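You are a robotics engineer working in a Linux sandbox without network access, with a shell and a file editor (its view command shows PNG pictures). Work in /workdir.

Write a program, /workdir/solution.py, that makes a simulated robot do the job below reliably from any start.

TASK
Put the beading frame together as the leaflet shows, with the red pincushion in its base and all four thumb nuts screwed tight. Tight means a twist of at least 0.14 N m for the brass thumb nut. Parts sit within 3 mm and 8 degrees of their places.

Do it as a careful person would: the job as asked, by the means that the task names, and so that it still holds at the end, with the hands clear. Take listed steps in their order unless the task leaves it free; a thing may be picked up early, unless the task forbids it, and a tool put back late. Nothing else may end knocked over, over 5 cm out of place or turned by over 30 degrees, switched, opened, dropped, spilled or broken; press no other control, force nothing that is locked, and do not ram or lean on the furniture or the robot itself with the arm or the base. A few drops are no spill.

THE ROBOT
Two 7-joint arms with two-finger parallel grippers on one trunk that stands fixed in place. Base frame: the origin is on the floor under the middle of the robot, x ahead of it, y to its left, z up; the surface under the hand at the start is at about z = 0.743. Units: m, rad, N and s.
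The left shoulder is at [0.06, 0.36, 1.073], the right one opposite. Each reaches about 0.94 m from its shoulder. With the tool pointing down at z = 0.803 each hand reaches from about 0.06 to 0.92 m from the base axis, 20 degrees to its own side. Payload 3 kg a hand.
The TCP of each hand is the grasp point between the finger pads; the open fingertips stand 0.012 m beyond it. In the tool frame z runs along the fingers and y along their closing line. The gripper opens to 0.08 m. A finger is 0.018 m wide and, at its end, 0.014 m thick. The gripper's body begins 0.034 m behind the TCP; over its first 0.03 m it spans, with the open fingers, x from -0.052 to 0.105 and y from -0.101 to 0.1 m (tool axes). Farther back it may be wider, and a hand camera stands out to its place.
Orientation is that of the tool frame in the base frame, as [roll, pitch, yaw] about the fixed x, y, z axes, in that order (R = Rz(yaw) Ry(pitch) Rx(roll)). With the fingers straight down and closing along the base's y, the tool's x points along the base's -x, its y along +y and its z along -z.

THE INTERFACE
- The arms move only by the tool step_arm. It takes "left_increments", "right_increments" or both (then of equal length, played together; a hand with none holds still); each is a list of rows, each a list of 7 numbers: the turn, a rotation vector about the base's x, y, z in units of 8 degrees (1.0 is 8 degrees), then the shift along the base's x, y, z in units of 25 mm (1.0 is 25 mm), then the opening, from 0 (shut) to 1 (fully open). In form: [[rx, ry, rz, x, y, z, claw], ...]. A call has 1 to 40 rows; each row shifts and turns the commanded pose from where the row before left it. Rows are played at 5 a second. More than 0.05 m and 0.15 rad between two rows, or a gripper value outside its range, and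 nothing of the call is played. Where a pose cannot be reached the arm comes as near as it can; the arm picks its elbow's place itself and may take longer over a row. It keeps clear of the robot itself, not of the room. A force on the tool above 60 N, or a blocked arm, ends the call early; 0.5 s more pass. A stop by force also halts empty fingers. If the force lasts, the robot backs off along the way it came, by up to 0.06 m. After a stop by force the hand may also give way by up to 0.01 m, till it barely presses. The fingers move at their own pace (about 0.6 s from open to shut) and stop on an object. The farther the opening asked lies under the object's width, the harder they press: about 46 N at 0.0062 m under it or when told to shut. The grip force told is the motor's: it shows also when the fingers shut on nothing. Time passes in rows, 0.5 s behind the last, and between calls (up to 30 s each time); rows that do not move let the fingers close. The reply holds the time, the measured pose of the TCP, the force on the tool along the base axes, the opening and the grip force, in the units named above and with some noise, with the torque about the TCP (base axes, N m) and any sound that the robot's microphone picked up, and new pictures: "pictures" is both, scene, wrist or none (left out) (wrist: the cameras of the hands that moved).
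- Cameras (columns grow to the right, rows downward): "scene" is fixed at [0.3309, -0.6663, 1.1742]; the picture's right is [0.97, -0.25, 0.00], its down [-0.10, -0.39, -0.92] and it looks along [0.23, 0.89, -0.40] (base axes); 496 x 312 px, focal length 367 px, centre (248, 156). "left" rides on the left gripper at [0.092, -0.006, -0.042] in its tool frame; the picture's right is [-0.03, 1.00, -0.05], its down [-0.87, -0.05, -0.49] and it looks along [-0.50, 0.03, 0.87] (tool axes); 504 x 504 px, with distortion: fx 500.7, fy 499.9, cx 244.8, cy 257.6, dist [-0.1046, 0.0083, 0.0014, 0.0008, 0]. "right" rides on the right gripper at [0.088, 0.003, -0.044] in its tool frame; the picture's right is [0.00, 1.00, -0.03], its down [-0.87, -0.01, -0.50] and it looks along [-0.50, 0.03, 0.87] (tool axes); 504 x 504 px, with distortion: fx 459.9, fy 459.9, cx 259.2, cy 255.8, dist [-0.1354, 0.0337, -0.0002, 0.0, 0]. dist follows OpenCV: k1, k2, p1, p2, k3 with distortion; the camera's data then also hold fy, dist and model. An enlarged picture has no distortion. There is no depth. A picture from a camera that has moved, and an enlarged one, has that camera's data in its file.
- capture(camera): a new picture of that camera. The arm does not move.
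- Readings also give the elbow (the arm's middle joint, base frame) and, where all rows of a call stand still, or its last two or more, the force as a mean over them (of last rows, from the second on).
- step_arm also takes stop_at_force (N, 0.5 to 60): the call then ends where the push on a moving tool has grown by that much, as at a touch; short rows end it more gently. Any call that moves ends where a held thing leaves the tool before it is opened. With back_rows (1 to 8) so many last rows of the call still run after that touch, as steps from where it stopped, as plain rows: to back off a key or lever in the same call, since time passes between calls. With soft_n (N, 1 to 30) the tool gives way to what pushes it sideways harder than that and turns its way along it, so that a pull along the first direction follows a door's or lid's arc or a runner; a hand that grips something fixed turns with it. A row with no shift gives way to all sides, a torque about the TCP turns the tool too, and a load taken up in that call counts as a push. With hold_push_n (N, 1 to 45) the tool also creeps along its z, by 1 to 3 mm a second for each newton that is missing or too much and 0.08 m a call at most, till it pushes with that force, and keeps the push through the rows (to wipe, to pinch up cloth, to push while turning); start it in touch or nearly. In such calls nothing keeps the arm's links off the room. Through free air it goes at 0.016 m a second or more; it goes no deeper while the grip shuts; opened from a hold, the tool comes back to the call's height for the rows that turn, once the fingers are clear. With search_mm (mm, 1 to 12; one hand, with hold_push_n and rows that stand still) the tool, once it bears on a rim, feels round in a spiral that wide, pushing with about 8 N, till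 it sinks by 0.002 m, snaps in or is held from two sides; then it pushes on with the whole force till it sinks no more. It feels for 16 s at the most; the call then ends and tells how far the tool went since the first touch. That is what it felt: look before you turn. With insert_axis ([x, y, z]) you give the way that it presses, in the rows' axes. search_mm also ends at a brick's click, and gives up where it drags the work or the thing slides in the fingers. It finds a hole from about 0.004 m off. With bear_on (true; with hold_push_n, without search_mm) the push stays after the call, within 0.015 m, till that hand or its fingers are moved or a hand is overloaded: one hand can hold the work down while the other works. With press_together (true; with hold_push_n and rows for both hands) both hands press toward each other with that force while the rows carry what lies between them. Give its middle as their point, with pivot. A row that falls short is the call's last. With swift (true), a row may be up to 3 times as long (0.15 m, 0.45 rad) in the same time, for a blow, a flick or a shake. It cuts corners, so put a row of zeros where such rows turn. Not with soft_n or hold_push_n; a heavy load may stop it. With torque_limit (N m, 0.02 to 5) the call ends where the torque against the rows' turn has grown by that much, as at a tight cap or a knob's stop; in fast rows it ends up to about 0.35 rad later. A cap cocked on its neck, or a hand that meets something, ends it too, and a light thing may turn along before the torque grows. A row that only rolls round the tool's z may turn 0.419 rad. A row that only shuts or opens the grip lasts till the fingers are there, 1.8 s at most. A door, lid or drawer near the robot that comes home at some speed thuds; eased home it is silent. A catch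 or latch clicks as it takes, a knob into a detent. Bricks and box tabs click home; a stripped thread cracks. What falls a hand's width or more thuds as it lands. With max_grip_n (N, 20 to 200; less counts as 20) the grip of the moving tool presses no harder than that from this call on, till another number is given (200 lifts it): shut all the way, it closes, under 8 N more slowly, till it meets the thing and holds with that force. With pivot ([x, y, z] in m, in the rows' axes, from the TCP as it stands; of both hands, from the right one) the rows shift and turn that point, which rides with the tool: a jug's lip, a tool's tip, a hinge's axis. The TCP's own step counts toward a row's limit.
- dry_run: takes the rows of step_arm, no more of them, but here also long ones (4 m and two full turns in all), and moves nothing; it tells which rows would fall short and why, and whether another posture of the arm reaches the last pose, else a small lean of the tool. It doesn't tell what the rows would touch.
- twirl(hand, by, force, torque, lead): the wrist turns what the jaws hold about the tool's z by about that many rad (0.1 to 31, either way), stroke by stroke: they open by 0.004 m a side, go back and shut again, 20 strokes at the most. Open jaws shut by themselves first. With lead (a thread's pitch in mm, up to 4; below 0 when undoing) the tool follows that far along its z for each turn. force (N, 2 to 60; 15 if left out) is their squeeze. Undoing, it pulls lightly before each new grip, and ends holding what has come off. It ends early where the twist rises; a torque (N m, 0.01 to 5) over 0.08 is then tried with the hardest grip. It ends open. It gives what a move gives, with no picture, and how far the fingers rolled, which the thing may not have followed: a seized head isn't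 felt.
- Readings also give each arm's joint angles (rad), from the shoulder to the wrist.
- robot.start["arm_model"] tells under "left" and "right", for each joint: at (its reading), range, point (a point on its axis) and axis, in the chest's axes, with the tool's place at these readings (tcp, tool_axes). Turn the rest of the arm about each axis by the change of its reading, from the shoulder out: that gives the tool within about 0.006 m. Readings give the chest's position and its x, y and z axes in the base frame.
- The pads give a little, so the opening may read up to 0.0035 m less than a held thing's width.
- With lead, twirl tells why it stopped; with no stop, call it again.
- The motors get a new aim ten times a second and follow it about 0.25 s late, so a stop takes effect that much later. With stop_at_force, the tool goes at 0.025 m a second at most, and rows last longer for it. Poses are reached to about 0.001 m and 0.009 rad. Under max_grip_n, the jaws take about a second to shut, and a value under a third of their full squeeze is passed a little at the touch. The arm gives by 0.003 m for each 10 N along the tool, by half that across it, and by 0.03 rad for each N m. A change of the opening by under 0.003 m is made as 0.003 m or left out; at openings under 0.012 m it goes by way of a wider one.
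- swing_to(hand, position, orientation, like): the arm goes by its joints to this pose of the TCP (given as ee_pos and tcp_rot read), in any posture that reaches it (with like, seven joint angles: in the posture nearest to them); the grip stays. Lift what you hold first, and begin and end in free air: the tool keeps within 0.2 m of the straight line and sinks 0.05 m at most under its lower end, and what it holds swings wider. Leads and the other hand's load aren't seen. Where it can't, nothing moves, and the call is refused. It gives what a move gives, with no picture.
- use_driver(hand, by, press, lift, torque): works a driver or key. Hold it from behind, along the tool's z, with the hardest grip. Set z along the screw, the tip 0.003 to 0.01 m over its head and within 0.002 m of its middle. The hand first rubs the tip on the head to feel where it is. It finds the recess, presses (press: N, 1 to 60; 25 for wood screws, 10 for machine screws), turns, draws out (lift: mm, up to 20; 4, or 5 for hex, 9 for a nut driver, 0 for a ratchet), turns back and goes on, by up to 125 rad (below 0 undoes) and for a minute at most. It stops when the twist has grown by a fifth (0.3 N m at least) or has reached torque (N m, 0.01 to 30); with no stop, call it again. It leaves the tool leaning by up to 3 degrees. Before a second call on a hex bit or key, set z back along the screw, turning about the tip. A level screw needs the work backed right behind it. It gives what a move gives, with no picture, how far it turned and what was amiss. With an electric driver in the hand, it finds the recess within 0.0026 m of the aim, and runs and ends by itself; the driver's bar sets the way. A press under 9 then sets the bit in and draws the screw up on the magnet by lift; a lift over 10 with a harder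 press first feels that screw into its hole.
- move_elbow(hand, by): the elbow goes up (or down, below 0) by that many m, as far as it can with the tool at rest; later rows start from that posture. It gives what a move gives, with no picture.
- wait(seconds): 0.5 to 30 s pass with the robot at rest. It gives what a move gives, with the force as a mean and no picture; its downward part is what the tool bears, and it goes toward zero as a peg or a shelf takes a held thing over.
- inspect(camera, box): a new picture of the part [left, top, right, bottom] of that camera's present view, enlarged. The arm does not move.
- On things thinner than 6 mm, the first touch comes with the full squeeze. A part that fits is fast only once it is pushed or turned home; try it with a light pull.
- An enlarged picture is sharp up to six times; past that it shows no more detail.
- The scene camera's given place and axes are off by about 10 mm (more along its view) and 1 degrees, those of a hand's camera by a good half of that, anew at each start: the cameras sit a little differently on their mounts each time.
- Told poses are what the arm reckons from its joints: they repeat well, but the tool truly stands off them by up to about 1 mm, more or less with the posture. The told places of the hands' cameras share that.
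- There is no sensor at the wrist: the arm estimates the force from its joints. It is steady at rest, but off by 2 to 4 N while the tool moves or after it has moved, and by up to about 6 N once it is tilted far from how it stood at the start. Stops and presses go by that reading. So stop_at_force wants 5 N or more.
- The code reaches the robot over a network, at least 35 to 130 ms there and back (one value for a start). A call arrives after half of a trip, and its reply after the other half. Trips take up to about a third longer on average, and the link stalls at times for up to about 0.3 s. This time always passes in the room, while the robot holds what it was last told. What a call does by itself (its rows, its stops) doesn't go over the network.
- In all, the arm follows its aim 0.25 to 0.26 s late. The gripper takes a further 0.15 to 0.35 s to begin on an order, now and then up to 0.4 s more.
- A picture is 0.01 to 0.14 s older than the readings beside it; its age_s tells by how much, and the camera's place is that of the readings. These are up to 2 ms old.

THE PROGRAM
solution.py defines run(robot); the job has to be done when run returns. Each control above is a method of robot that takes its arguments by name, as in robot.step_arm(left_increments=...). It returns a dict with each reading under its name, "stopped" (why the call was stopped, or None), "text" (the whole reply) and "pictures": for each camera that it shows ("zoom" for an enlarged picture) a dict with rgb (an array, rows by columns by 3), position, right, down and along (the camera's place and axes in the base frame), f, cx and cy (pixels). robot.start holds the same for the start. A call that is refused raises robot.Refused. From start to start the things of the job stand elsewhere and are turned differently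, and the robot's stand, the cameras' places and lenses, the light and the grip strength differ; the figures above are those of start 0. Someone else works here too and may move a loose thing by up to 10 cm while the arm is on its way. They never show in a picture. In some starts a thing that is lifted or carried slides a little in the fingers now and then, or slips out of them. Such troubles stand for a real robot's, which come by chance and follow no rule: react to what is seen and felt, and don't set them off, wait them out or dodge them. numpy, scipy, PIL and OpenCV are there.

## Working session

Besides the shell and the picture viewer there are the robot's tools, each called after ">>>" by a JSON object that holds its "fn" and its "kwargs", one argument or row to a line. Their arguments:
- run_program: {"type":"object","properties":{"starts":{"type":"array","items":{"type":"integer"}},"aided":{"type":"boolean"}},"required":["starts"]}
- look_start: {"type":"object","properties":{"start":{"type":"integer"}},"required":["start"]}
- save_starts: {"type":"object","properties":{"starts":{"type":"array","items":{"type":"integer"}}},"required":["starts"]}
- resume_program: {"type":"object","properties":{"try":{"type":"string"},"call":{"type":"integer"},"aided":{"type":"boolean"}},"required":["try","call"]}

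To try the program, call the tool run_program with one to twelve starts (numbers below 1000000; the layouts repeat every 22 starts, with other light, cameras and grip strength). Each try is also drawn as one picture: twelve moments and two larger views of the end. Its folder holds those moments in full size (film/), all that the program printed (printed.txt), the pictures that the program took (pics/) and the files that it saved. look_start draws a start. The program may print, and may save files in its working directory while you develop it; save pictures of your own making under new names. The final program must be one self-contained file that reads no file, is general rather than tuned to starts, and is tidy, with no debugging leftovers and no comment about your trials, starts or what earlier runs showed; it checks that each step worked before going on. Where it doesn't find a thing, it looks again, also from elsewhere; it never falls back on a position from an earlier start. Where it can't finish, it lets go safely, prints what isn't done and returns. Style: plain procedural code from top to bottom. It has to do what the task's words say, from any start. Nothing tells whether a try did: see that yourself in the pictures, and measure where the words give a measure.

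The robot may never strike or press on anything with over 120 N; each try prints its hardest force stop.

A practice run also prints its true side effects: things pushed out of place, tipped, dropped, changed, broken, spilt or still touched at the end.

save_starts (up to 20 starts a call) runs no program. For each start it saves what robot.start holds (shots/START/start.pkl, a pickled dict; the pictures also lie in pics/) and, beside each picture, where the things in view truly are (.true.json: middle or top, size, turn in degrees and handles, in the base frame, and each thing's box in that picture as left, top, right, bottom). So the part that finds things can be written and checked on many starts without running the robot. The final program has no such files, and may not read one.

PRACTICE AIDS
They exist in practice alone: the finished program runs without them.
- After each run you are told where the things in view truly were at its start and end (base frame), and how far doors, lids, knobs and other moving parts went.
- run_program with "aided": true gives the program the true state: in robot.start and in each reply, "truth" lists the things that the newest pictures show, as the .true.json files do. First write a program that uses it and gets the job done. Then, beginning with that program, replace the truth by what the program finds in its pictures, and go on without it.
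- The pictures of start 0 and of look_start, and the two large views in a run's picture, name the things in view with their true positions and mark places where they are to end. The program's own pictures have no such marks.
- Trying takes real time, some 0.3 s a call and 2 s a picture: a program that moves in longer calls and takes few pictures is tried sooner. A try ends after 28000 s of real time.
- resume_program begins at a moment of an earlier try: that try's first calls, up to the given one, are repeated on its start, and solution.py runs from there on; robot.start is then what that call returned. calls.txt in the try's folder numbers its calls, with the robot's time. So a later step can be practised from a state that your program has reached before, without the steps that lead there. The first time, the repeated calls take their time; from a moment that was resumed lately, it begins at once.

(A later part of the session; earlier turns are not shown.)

View /workdir/tmp/a.png

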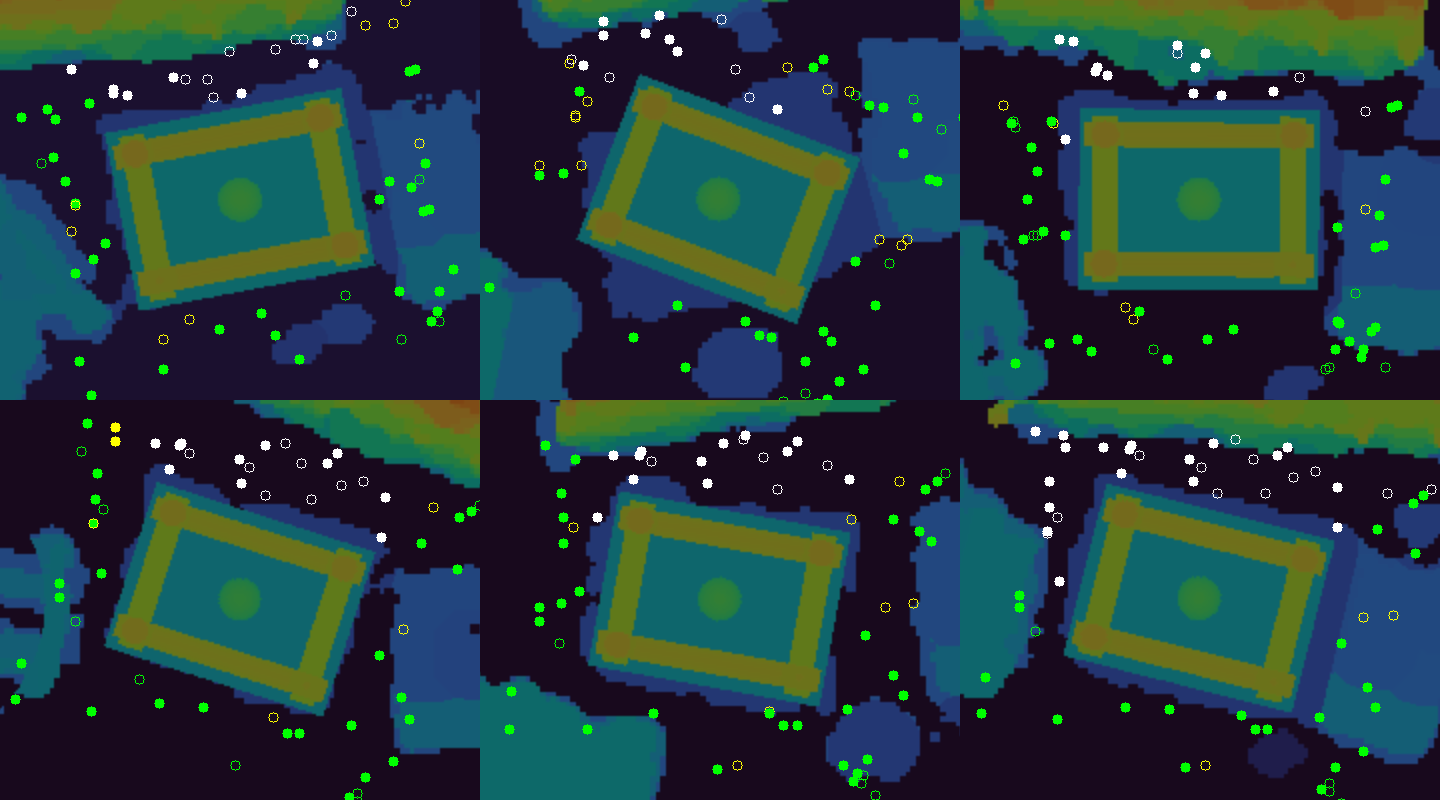

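```bash
cd /workdir && wc -l src/*.py && cat src/10_base.py src/15_shapes.py src/20_arm.py src/30_cam.py
```

```text
   105 src/10_base.py
   108 src/15_shapes.py
   188 src/20_arm.py
   147 src/30_cam.py
   204 src/40_fit.py
    84 src/50_relief.py
   278 src/55_find.py
   241 src/60_room.py
   240 src/65_plan.py
   392 src/70_act.py
   139 src/80_nuts.py
    89 src/90_main.py
  2215 total
"""Assembles the beading frame: pincushion, four legs, two slats, two rollers, four thumb nuts.

The hand cameras are calibrated on the base and then find the parts and whatever stands round them.
Each part is measured where it lies, in the fingers and in its seat; each nut is turned until it stands the twist.
A step that fails raises a RuntimeError, and the next step is chosen from what is seen then.
"""
import contextlib
import itertools

import cv2
import numpy as np
from scipy import ndimage
from scipy.fft import fft2, ifft2
from scipy.optimize import least_squares, linear_sum_assignment
from scipy.spatial.transform import Rotation

HANDS = ("left", "right")
OTHER = {"left": "right", "right": "left"}
SIDE = {"left": 1.0, "right": -1.0}
X, Y, Z = np.eye(3)
DOWN = np.diag([-1.0, 1.0, -1.0])
MM = 0.001
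DEG = np.pi / 180
NOMINAL_TABLE = 0.743


# ---------------------------------------------------------------- poses (4 x 4 matrices)

def unit(v):
    return v / np.maximum(np.linalg.norm(v, axis=-1, keepdims=True), 1e-12)


def length(v):
    return np.linalg.norm(v, axis=-1)


def dot(a, b):
    return (a * b).sum(-1)


def wrap(angle, period=2 * np.pi):
    return (angle + period / 2) % period - period / 2


def turn(vector):
    return Rotation.from_rotvec(vector).as_matrix()


def turn_vector(rot):
    return Rotation.from_matrix(rot).as_rotvec()


def turn_between(a, b):
    axis = np.cross(a, b)
    return unit(axis) * np.arctan2(length(axis), dot(a, b))


def pose(place=(0, 0, 0), rot=np.eye(3)):
    place, rot = np.asarray(place, float), np.asarray(rot, float)
    out = np.zeros(np.broadcast_shapes(place.shape[:-1], rot.shape[:-2]) + (4, 4))
    out[..., :3, :3], out[..., :3, 3], out[..., 3, 3] = rot, place, 1
    return out


def place_of(frame):
    return frame[..., :3, 3]


def rot_of(frame):
    return frame[..., :3, :3]


def inverse(frame):
    return np.linalg.inv(frame)


def shifted(frame, by):
    return pose(place_of(frame) + by, rot_of(frame))


def nudged(frame, change):
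    """The frame after a small turn and shift in its own axes."""
    return frame @ pose(change[..., 3:6], turn(change[..., :3]))


def spun(frame, centre, angles):
    """The frame's poses after turns by those angles, clockwise from above, round the centre."""
    return pose(centre, turn(-np.reshape(angles, (-1, 1)) * Z)) @ pose(-centre) @ frame


def rotate(frame, vectors):
    return vectors @ np.swapaxes(rot_of(frame), -1, -2)


def apply(frame, points):
    points = np.asarray(points, float)
    if points.ndim == 1:
        return rot_of(frame) @ points + place_of(frame)
    return rotate(frame, points) + place_of(frame)[..., None, :]


def grid(*axes):
    return np.stack(np.meshgrid(*axes, indexing="ij"), -1).reshape(-1, len(axes))


# ---------------------------------------------------------------- shapes of the parts

# Millimetres at scale 1. Solids are (form, middle, half sizes). A "rod" runs along x; a "post" runs
# along z and has its lower and upper radius for half sizes.
# Holes are (form, middle of the rim, half width, side that it opens to).
DRAWINGS = {
    "base": {"solids": [("box", (0, 0, -13), (120, 90, 13))],
             "holes": [("box", (0, 0, 0), 5.7, 1)] + [("box", (x, y, 0), 6.6, 1) for x in (-95, 95) for y in (-65, 65)]},
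    "leg": {"solids": [("box", (0, 0, 30), (10, 10, 30)), ("box", (0, 0, -6.8), (6, 6, 8.8)),
                       ("post", (0, 0, 73.8), (3, 3, 13.8)), ("post", (0, 0, 88.2), (3, 1.9, 0.6))],
            "holes": []},
    "slat": {"solids": [("box", (0, 0, 0), (83, 12.1, 5))],
             "holes": [("post", (x, 0, 5 * side), 3.8, side) for x in (-65, 65) for side in (-1, 1)]},
    "roller": {"solids": [("rod", (0, 0, 0), (75.4, 11.5, 11.5))] + [("box", (x, 0, 0), (20, 11.1, 6)) for x in (-95, 95)],
               "holes": [("post", (x, 0, 6 * side), 3.8, side) for x in (-95, 95) for side in (-1, 1)]},
    "nut": {"solids": [("post", (0, 0, 1.25), (13, 13, 4.75)), ("post", (0, 0, 6.5), (13, 12.05, 0.5)),
                       ("post", (0, 0, -5.25), (9, 13, 1.75))],
            "holes": [("post", (0, 0, -7), 4.1, -1)]},
    "cushion": {"solids": [("ball", (0, 0, 19.2), (21.7, 21.7, 14.3)), ("post", (0, 0, 4), (15, 16.3, 4)),
                           ("post", (0, 0, -7.5), (5, 5, 7.5)), ("post", (0, 0, 33.3), (5.1, 5.1, 0.3))],
                "holes": []},
}
CORNER, OUTLINE, RIM, ROUNDED = 0, 1, 2, 3
ROUNDING = 0.95 * MM
STUD_TIP = 88.8 * MM


def ring(count, phase=0.0):
    angles = (np.arange(count) + phase) * 2 * np.pi / count
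    return np.c_[np.cos(angles), np.sin(angles), np.zeros(count)]


def spread(half):
    count = int(np.clip(half / 1.5, min(5, half + 0.5), 24))
    return ((np.arange(count) + 1) / (count + 1) * 2 - 1)[:, None] * half


def solid_edges(form, half):
    """Samples of a solid's edges: point, direction, the normals of both faces, and the kind of edge."""
    if form == "box":
        for axis, one, two in itertools.product(range(3), (-1, 1), (-1, 1)):
            along, first, second = np.roll(np.eye(3), -axis, axis=0) * [[1], [one], [two]]
            yield (first + second) * half + spread(half[axis]) * along, along, first, second, ROUNDED
    elif form == "post":
        lower, upper, height = half
        out, slope = ring(int(np.clip(upper * 3, 16, 36))), Z * (lower - upper) / (2 * height)
        yield out * upper + Z * height, np.cross(Z, out), out if height > 1 else Z, Z, CORNER
        if height > 1:
            yield out * lower - Z * height, np.cross(Z, out), unit(out + slope), -Z, CORNER
            for level in spread(height):
                yield (ring(32) * np.interp(level, [-height, height], [lower, upper]) + level * Z, Z,
                       ring(32, -0.5) + slope, ring(32, 0.5) + slope, OUTLINE)
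    elif form == "rod":
        for *vectors, kind in solid_edges("post", np.roll(half, -1)):
            yield *(np.roll(v, 1, axis=-1) for v in vectors), kind
    else:
        def globe(latitude, phase=0.0):
            return ring(24, phase) * np.cos(latitude * DEG) + Z * np.sin(latitude * DEG)
        for level in range(-75, 76, 15):
            for first, second in ((globe(level, -0.5), globe(level, 0.5)), (globe(level - 7.5), globe(level + 7.5))):
                yield globe(level) * half, np.zeros(3), unit(first / half), unit(second / half), OUTLINE


def hole_edges(form, half, side):
    if form == "box":
        for out in ring(4):
            yield out * half + spread(half) * np.cross(Z, out), np.cross(side * Z, out), side * Z, side * Z, RIM
    else:
        yield ring(20) * half, np.cross(side * Z, ring(20)), side * Z, side * Z, RIM


def skin_points(solids):
    """Points close together on the surface of the solids."""
    points = np.vstack([middle + grid(*(np.linspace(-size, size, int(size / 0.0007) + 2) for size in half))
                        for _, middle, half in solids])
    return points[abs(distance_to(solids, points) + 0.0006) < 0.0007]


def make_shape(drawing, scale, skin=False):
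    samples = []
    for form, middle, half in drawing["solids"]:
        samples += [(middle, *edge) for edge in solid_edges(form, np.array(half, float))]
    for form, middle, half, side in drawing["holes"]:
        samples += [(middle, *edge) for edge in hole_edges(form, half, side)]
    rows = np.vstack([np.hstack(np.broadcast_arrays((point + middle) * scale * MM, *rest)) for middle, point, *rest in samples])
    solids = [(form, np.array(middle) * scale * MM, np.array(half) * scale * MM) for form, middle, half in drawing["solids"]]
    return {"solids": solids, "skin": skin_points(solids) if skin else None, "points": rows[:, :3],
            "directions": rows[:, 3:6], "normals": (rows[:, 6:9], rows[:, 9:12]), "kinds": rows[:, 12]}


def distance_to(solids, points):
    """Signed distance of points, given in the solids' own frame, from the nearest of the solids."""
    nearest = np.full(points.shape[:-1], np.inf)
    for form, middle, half in solids:
        x, y, z = np.moveaxis(abs(points - middle), -1, 0)
        if form == "box":
            gaps = [x - half[0], y - half[1], z - half[2]]
        elif form == "post":
            gaps = [np.hypot(x, y) - np.interp(points[..., 2] - middle[2], [-half[2], half[2]], half[:2]), z - half[2]]
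        elif form == "rod":
            gaps = [x - half[0], np.hypot(y, z) - half[2]]
        else:
            gaps = [length(points - middle) * (1 - 1 / (length((points - middle) / half) + 1e-9))]
        outside = np.sqrt(sum(np.maximum(gap, 0) ** 2 for gap in gaps))
        nearest = np.minimum(nearest, outside + np.minimum(np.max(gaps, axis=0), 0))
    return nearest


# ---------------------------------------------------------------- the arms

UPPER_ARM, FOREARM, FOREARM_BEND = 0.3266, 0.3928, 0.2116
WRIST_OFFSET, TOOL_LENGTH = 0.088, 0.207
LONGEST_SPAN, EASY_SPAN = 0.716, 0.71
ROLL_RANGE = (-3.55, 1.98)
FULL_OPENING = 0.08


def shoulder(hand):
    return np.array([0.06, 0.36 * SIDE[hand], 1.073])


def arm_shape(hand, tip, along):
    """Elbow, wrist, forearm direction and wrist offset direction of an arm that keeps its elbow up."""
    flange = tip - TOOL_LENGTH * along
    forearm = unit((flange - shoulder(hand)) * [1, 1, 0]) - 0.35 * Z
    for _ in range(5):
        outward = unit(forearm - dot(forearm, along)[..., None] * along)
        wrist = flange - WRIST_OFFSET * outward
        line = unit(wrist - shoulder(hand))
        span = np.clip(length(wrist - shoulder(hand)), 0.1, UPPER_ARM + FOREARM - 1e-6)[..., None]
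        part = (span ** 2 + UPPER_ARM ** 2 - FOREARM ** 2) / (2 * span)
        elbow = shoulder(hand) + part * line + np.sqrt(UPPER_ARM ** 2 - part ** 2) * unit(Z - line * line[..., 2:])
        link = unit(wrist - elbow)
        forearm = np.cos(FOREARM_BEND) * link - np.sin(FOREARM_BEND) * unit(Z - link * link[..., 2:])
    return elbow, wrist, forearm, outward


def wrist_roll(hand, tool):
    """The angle of the last joint at that tool pose."""
    along, back = tool[..., :3, 2], -tool[..., :3, 0]
    outward = arm_shape(hand, place_of(tool), along)[3]
    angle = SIDE[hand] * np.arctan2(dot(np.cross(back, outward), along), dot(back, outward))
    return wrap(angle - np.mean(ROLL_RANGE)) + np.mean(ROLL_RANGE)


def rolled(hand, tip, along, roll):
    """The tool pose with that tip, direction and angle of the last joint."""
    outward = arm_shape(hand, tip, along)[3]
    across = SIDE[hand] * np.sin(roll) * np.cross(along, outward) - np.cos(roll) * outward
    return pose(tip, np.stack([across, np.cross(along, across), along], -1))


def strain(hand, tool):
    """0 where the arm reaches the tool pose with ease, 1 or more where it does not reach it."""
    along = tool[..., :3, 2]
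    _, wrist, forearm, _ = arm_shape(hand, place_of(tool), along)
    span = length(wrist - shoulder(hand))
    radius = length((wrist - shoulder(hand))[..., :2])
    bend = np.arccos(np.clip(dot(forearm, along), -1, 1))
    roll = abs(wrist_roll(hand, tool) - np.mean(ROLL_RANGE)) - np.ptp(ROLL_RANGE) / 2
    twist = np.arccos(np.clip(dot(unit(np.cross(forearm, along)), unit(np.cross(Z, forearm))), -1, 1))
    crossing = np.min([length((point - shoulder(OTHER[hand]))[..., :2]) for point in (wrist, place_of(tool))], axis=0)
    return np.max([1 + (span - LONGEST_SPAN) / 0.056, (0.30 - radius) / 0.08, (0.55 - bend) / 0.25, (0.34 - crossing) / 0.06,
                   (twist - 0.9) / 0.6, 1 + roll / 0.3, 0 * span], axis=0)


def tool_path(hand, start, end):
    """Tool poses along the straight line, turning the way that keeps the last joint in its range."""
    rolls = wrist_roll(hand, start), wrist_roll(hand, end)
    shift = place_of(end) - place_of(start)
    twist = turn_vector(rot_of(end) @ rot_of(start).T)
    steps = int(max(length(shift) / 0.035, length(twist) / 0.11, abs(rolls[1] - rolls[0]) / 0.11)) + 1
    share = np.linspace(0, 1, steps + 1)[1:, None]
    tips = place_of(start) + share * shift
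    if abs(rolls[1] - rolls[0]) < 1.0:
        return pose(tips, turn(share * twist) @ rot_of(start))
    along = turn(share * turn_between(start[:3, 2], end[:3, 2])) @ start[:3, 2]
    return rolled(hand, tips, along, rolls[0] + share * (rolls[1] - rolls[0]))


def joint_axes(job, hand):
    """Direction and a point of each joint's axis as the arm stands now."""
    model, chain, axes = job["now"]["arm_model"][hand], pose(job["now"]["chest position"]), []
    for axis, point, change in zip(unit(np.array(model["axis"])), np.array(model["point"]),
                                   np.subtract(job["now"][hand + "_joint angles"], model["at"])):
        axes.append((rotate(chain, axis), apply(chain, point)))
        chain = chain @ pose(point, turn(axis * change)) @ pose(-point)
    return axes


def call(job, control, **arguments):
    reply = getattr(job["robot"], control)(**arguments)
    job["now"].update(reply)
    job["at_rest"] = control in ("wait", "inspect")
    return reply


def tool_pose(job, hand):
    now = job["now"]
    return pose(now[hand + "_ee_pos"], Rotation.from_euler("xyz", now[hand + "_tcp_rot"]).as_matrix())


def holding(job, hand):
    return job["held"] if job["held"] and job["held"]["hand"] == hand else None


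def apart(one, two):
    return length(place_of(one) - place_of(two)) > 0.006 or length(turn_vector(rot_of(one) @ rot_of(two).T)) > 0.06


def follow(job, hand, path, exact=True, **options):
    """Plays the tool poses as rows. Tells whether a stop that the options ask for ended the move."""
    rows, last = [], job["aim"][hand]
    for tool in path:
        twist, shift = turn_vector(rot_of(tool) @ rot_of(last).T), place_of(tool) - place_of(last)
        only_rolls = length(shift) + length(np.cross(twist, tool[:3, 2])) < 1e-9
        parts = int(max(length(twist) / (0.4 if only_rolls else 0.14), length(shift) / 0.045)) + 1
        rows += [[*(twist / (8 * DEG) / parts), *(shift / 0.025 / parts), job["opening"][hand] / FULL_OPENING]] * parts
        last = tool
    for first in range(0, len(rows), 40):
        stopped = call(job, "step_arm", **{hand + "_increments": np.round(rows[first:first + 40], 7).tolist()}, **options)["stopped"]
        if stopped:
            break
    reached = tool_pose(job, hand)
    job["aim"][hand] = reached if stopped or apart(reached, last) or "hold_push_n" in options else last
    if (held := holding(job, hand)) and (job["now"][hand + "_grip_width"] < 0.5 * held["width"] or "left the tool" in str(stopped)):
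        job.update(held=None, last_seen=place_of(reached), searches=0)
        job["opening"][hand] = FULL_OPENING
        raise RuntimeError(f"the {held['kind']} left the fingers")
    if (stopped or exact and apart(reached, last)) and not options.keys() & {"stop_at_force", "torque_limit", "hold_push_n"}:
        raise RuntimeError(f"the {hand} hand did not get there: {stopped or 'out of reach'}")
    return bool(stopped)


def move(job, hand, tool, **options):
    return follow(job, hand, tool_path(hand, job["aim"][hand], tool), **options)


def lift_elbow(job, hand):
    """Brings the elbow back up if it has swung out, since reach and clearance are planned with it up."""
    tool = job["aim"][hand]
    if job["now"][hand + "_elbow"][2] < arm_shape(hand, place_of(tool), tool[:3, 2])[0][2] - 0.022:
        call(job, "move_elbow", hand=hand, by=0.4)
        job["aim"][hand] = tool_pose(job, hand)


def centre_elbow(job, hand):
    """Brings the elbow exactly over the line from shoulder to wrist. The hand has to be in free air."""
    lift_elbow(job, hand)
    tool, angles = job["aim"][hand], job["now"][hand + "_joint angles"]
    x, y, _ = arm_shape(hand, place_of(tool), tool[:3, 2])[1] - shoulder(hand)
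    if abs(angles[2]) > 0.18:
        with contextlib.suppress(job["robot"].Refused):
            call(job, "swing_to", hand=hand, position=place_of(tool).tolist(),
                 orientation=Rotation.from_matrix(rot_of(tool)).as_euler("xyz").tolist(),
                 like=[float(-SIDE[hand] * np.arctan2(y, x)), angles[1], 0.0, *angles[3:]])


def wall_gap(job, points):
    foot, normal = job["wall"]
    return (foot - points) @ normal


def cruise(job, hand, path):
    """Follows a path through free air. Where the arm has little room it goes bit by bit, so that the elbow cannot drift out."""
    tight = wall_gap(job, arm_shape(hand, place_of(path), path[:, :3, 2])[0]).min() < 0.3
    tight |= "maps" in job and room_under(arm_points(hand, path)[:, 5:], job["maps"]["arm"]).min() < 0.07
    for piece in np.array_split(path, 1 + tight * (len(path) // 7)):
        if tight:
            centre_elbow(job, hand)
        follow(job, hand, piece, exact=False)
    (centre_elbow if tight else lift_elbow)(job, hand)


def cruise_to(job, hand, tool):
    cruise(job, hand, tool_path(hand, job["aim"][hand], tool))


def settle(job, hand, tool, tolerance=0.3 * MM, **options):
    """Moves to the pose and takes out the sideways error that friction in the joints leaves."""
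    for _ in range(6):
        if move(job, hand, tool, **options):
            return True
        reached = tool_pose(job, hand)
        shift, twist = place_of(reached) - place_of(tool), turn_vector(rot_of(reached) @ rot_of(tool).T)
        if length(shift[:2]) < tolerance and abs(twist[2]) < tolerance / 0.08:
            break
        job["aim"][hand] = pose(place_of(tool) + 0.6 * shift, turn(0.5 * twist) @ rot_of(tool))
    return False


def set_opening(job, hand, opening, **options):
    job["opening"][hand] = min(opening, FULL_OPENING)
    follow(job, hand, [job["aim"][hand]], **options)


# ---------------------------------------------------------------- cameras

def told_frame(picture):
    left, _, right = np.linalg.svd(np.array([picture["right"], picture["down"], picture["along"]]).T)
    return pose(picture["position"], left @ right)


def camera_in_tool(job, hand):
    told = np.mean(job["told_mounts"][hand], axis=0)
    left, _, right = np.linalg.svd(rot_of(told))
    return pose(place_of(told), left @ right) @ job["mount_error"][hand]


def raw_pixels(job, hand, tool, points):
    """Where the points lie in the hand camera's whole picture at that tool pose."""
    lens = job["lens"][hand]
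    local = apply(inverse(tool @ camera_in_tool(job, hand)), points)
    flat = local[..., :2] / np.maximum(local[..., 2:], 0.01)
    radius = np.minimum(dot(flat, flat), 1.0)[..., None]
    k1, k2 = lens.get("dist", (0, 0))[:2]
    return flat * (1 + k1 * radius + k2 * radius ** 2) * lens["f"] + [lens["cx"], lens["cy"]]


def open_pixels(job, hand, view, tool, with_load=True):
    """1 for the pixels that neither the fingers nor their load cover, else 0."""
    box = grid(*[(-1, 1)] * 3)
    aside = job["now"][hand + "_grip_width"] / 2
    blocks = [grid((-0.011, 0.011), side * np.array([aside, aside + 0.022]), (-0.034, 0.014)) for side in (-1, 1)]
    if with_load and (held := holding(job, hand)):
        blocks += [apply(held["frame"], middle + box * (half + 0.002)) for _, middle, half in job["shapes"][held["kind"]]["solids"]]
    mask = np.ones(view["rgb"].shape[:2], np.float32)
    for block in blocks:
        cv2.fillConvexPoly(mask, cv2.convexHull(np.int32(np.clip(project(view, apply(tool, block)), -3e4, 3e4))), 0)
    return mask


def picture(job, hand, points=None, of_load=False):
    """An undistorted picture from the hand's camera, enlarged to the points if there are any."""
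    if not job["at_rest"]:
        call(job, "wait", seconds=0.8)
    size = np.array(job["lens"][hand]["rgb"].shape[1::-1])
    low, side = np.zeros(2), size.min()
    if points is not None:
        pixels = np.clip(raw_pixels(job, hand, tool_pose(job, hand), points), 0, size)
        side = np.clip(np.ptp(pixels, axis=0).max(), side / 5, side)
        low = np.clip((pixels.min(0) + pixels.max(0) - side) / 2, 0, size - side)
    shot = call(job, "inspect", camera=hand, box=[int(v) for v in (*low, *(low + side))])["pictures"]["zoom"]
    told = told_frame(shot)
    job["told_mounts"][hand].append(inverse(tool_pose(job, hand)) @ told)
    view = {"rgb": np.asarray(shot["rgb"]), "hand": hand, "told": told, "frame": told @ job["mount_error"][hand],
            "f": shot["f"], "centre": np.array([shot["cx"], shot["cy"]]) - 0.5, "joints": joint_axes(job, hand)}
    return {**view, "open": open_pixels(job, hand, view, tool_pose(job, hand), not of_load)}


def project(view, points):
    local = (points - place_of(view["frame"])) @ rot_of(view["frame"])
    return local[..., :2] / np.maximum(local[..., 2:], 1e-3) * view["f"] + view["centre"]


def on_level(view, pixels, z):
    """Where the rays through the pixels meet the height z."""
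    flat = (np.asarray(pixels, float) - view["centre"]) / view["f"]
    rays = rotate(view["frame"], np.concatenate([flat, np.ones_like(flat[..., :1])], -1))
    eye = place_of(view["frame"])
    return eye + rays * (z - eye[2]) / np.minimum(rays[..., 2:], -0.05)


def in_picture(view, pixels, margin=2):
    return np.all((pixels > margin) & (pixels < np.array(view["rgb"].shape[1::-1]) - 1 - margin), axis=-1)


def shows(view, points, margin=4):
    pixels = project(view, points)
    return in_picture(view, pixels, margin) & (sample(view["open"], pixels) > 0.5)


def looking(job, hand, eye, target, roll=0.0):
    """The tool pose that puts the camera at eye, looking at the target."""
    along = unit(np.asarray(target, float) - eye)
    level = np.stack([np.cos(roll), np.sin(roll), np.zeros_like(roll)], -1)
    right = unit(np.cross(level, along))
    frame = pose(eye, np.stack(np.broadcast_arrays(right, np.cross(along, right), along), -1))
    return frame @ inverse(camera_in_tool(job, hand))


def parked(job, hand):
    return job["aim"][hand][2, 3] > 1.45


def park(job, hand):
    """Takes the hand high up before its shoulder, out of the other arm's way."""
    if not parked(job, hand):
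        (travel if "maps" in job else cruise_to)(job, hand, pose([0.45, 0.36 * SIDE[hand], 1.2], DOWN))
        move(job, hand, pose([0.31, 0.38 * SIDE[hand], 1.5], DOWN), exact=False)


def survey(job):
    """Overlapping pictures from high above, as far to each side of the base as the kit may lie."""
    views, best = [], (job["base"], None, 9.0) if "base" in job else (pose([0.68, 0, 0]), None, 0.0)
    for hand, extent in (("left", 0.33), ("right", 0.42)):
        park(job, OTHER[hand])
        park(job, hand)
        for index in range(8 if hand == "left" else 6):
            aside, farther = 0.10 + 0.07 * index, 0.6 * np.clip(best[0][0, 3] - 0.66, 0, 0.15)
            if index > 3 and (best[2] < 0.1 or aside > SIDE[hand] * best[0][1, 3] + extent):
                break
            eye_x, eye_z, target_x = (0.42, 1.30, 0.55) if index % 2 else (0.56, 1.26, 0.74)
            eye = np.array([eye_x + farther, SIDE[hand] * aside, eye_z])
            target = [target_x + farther, SIDE[hand] * (0.03 + 0.09 * index), NOMINAL_TABLE]
            cruise_to(job, hand, within_reach(hand, looking(job, hand, eye, target), EASY_SPAN))
            views.append(picture(job, hand))
            best = max(best, spot_base(views[-1]), key=lambda found: found[2])
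    return views, best[0] if best[2] > 0.1 else None


def views_round_base(job, hand, base):
    """Pictures of the base from several sides, with the hand pointing at it and rolling about its own axis."""
    target, side, views = place_of(base), SIDE[hand], []
    corners = apply(base, grid([-0.125, 0.125], [-0.095, 0.095], [0]))
    leans = grid(np.linspace(-0.8, 0.8, 17), np.linspace(-0.8, 0.8, 17), [0])
    leans = leans[length(leans) <= 0.81]
    for distance, lean, rolls in ((0.31, (0, 0), (1.4, 0, -1.5, -3)), (0.33, (0.5, -0.3), (-2.2,)),
                                  (0.42, (0.4, 0.5), (-2.8, -0.8, 1.2)), (0.33, (-0.3, 0.5), (0,))):
        options = []
        for extra in (0, 0.04, 0.08, 0.12, 0.16):
            along = unit(leans - Z)
            tips = target - (distance + extra) * along
            tools = np.array([rolled(hand, tips, along, roll) for roll in rolls])
            lowest = tips[:, 2] - np.maximum(0.1 * length(along[:, :2]) - 0.03, 0.012)
            misfit = length(leans[:, :2] - np.multiply(lean, [1, -side])) + 3 * extra
            misfit += 10 * np.maximum(strain(hand, tools).max(0) - 0.8, 0) + 100 * np.maximum(1.05 - lowest, 0)
            options.append((misfit.min(), tools[:, misfit.argmin()]))
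        for tool in min(options, key=lambda option: option[0])[1]:
            cruise_to(job, hand, tool)
            views.append(picture(job, hand, corners))
    return views


def new_job(robot):
    job = {"robot": robot, "now": dict(robot.start), "lens": dict(robot.start["pictures"]), "at_rest": True, "held": None,
           "mount_error": {hand: np.eye(4) for hand in HANDS}, "opening": {hand: FULL_OPENING for hand in HANDS},
           "wall": (shoulder("left") + 0.2 * Y, Y), "failures": []}
    job["aim"] = {hand: tool_pose(job, hand) for hand in HANDS}
    job["told_mounts"] = {hand: [inverse(job["aim"][hand]) @ told_frame(job["lens"][hand])] for hand in HANDS}
    return job
```

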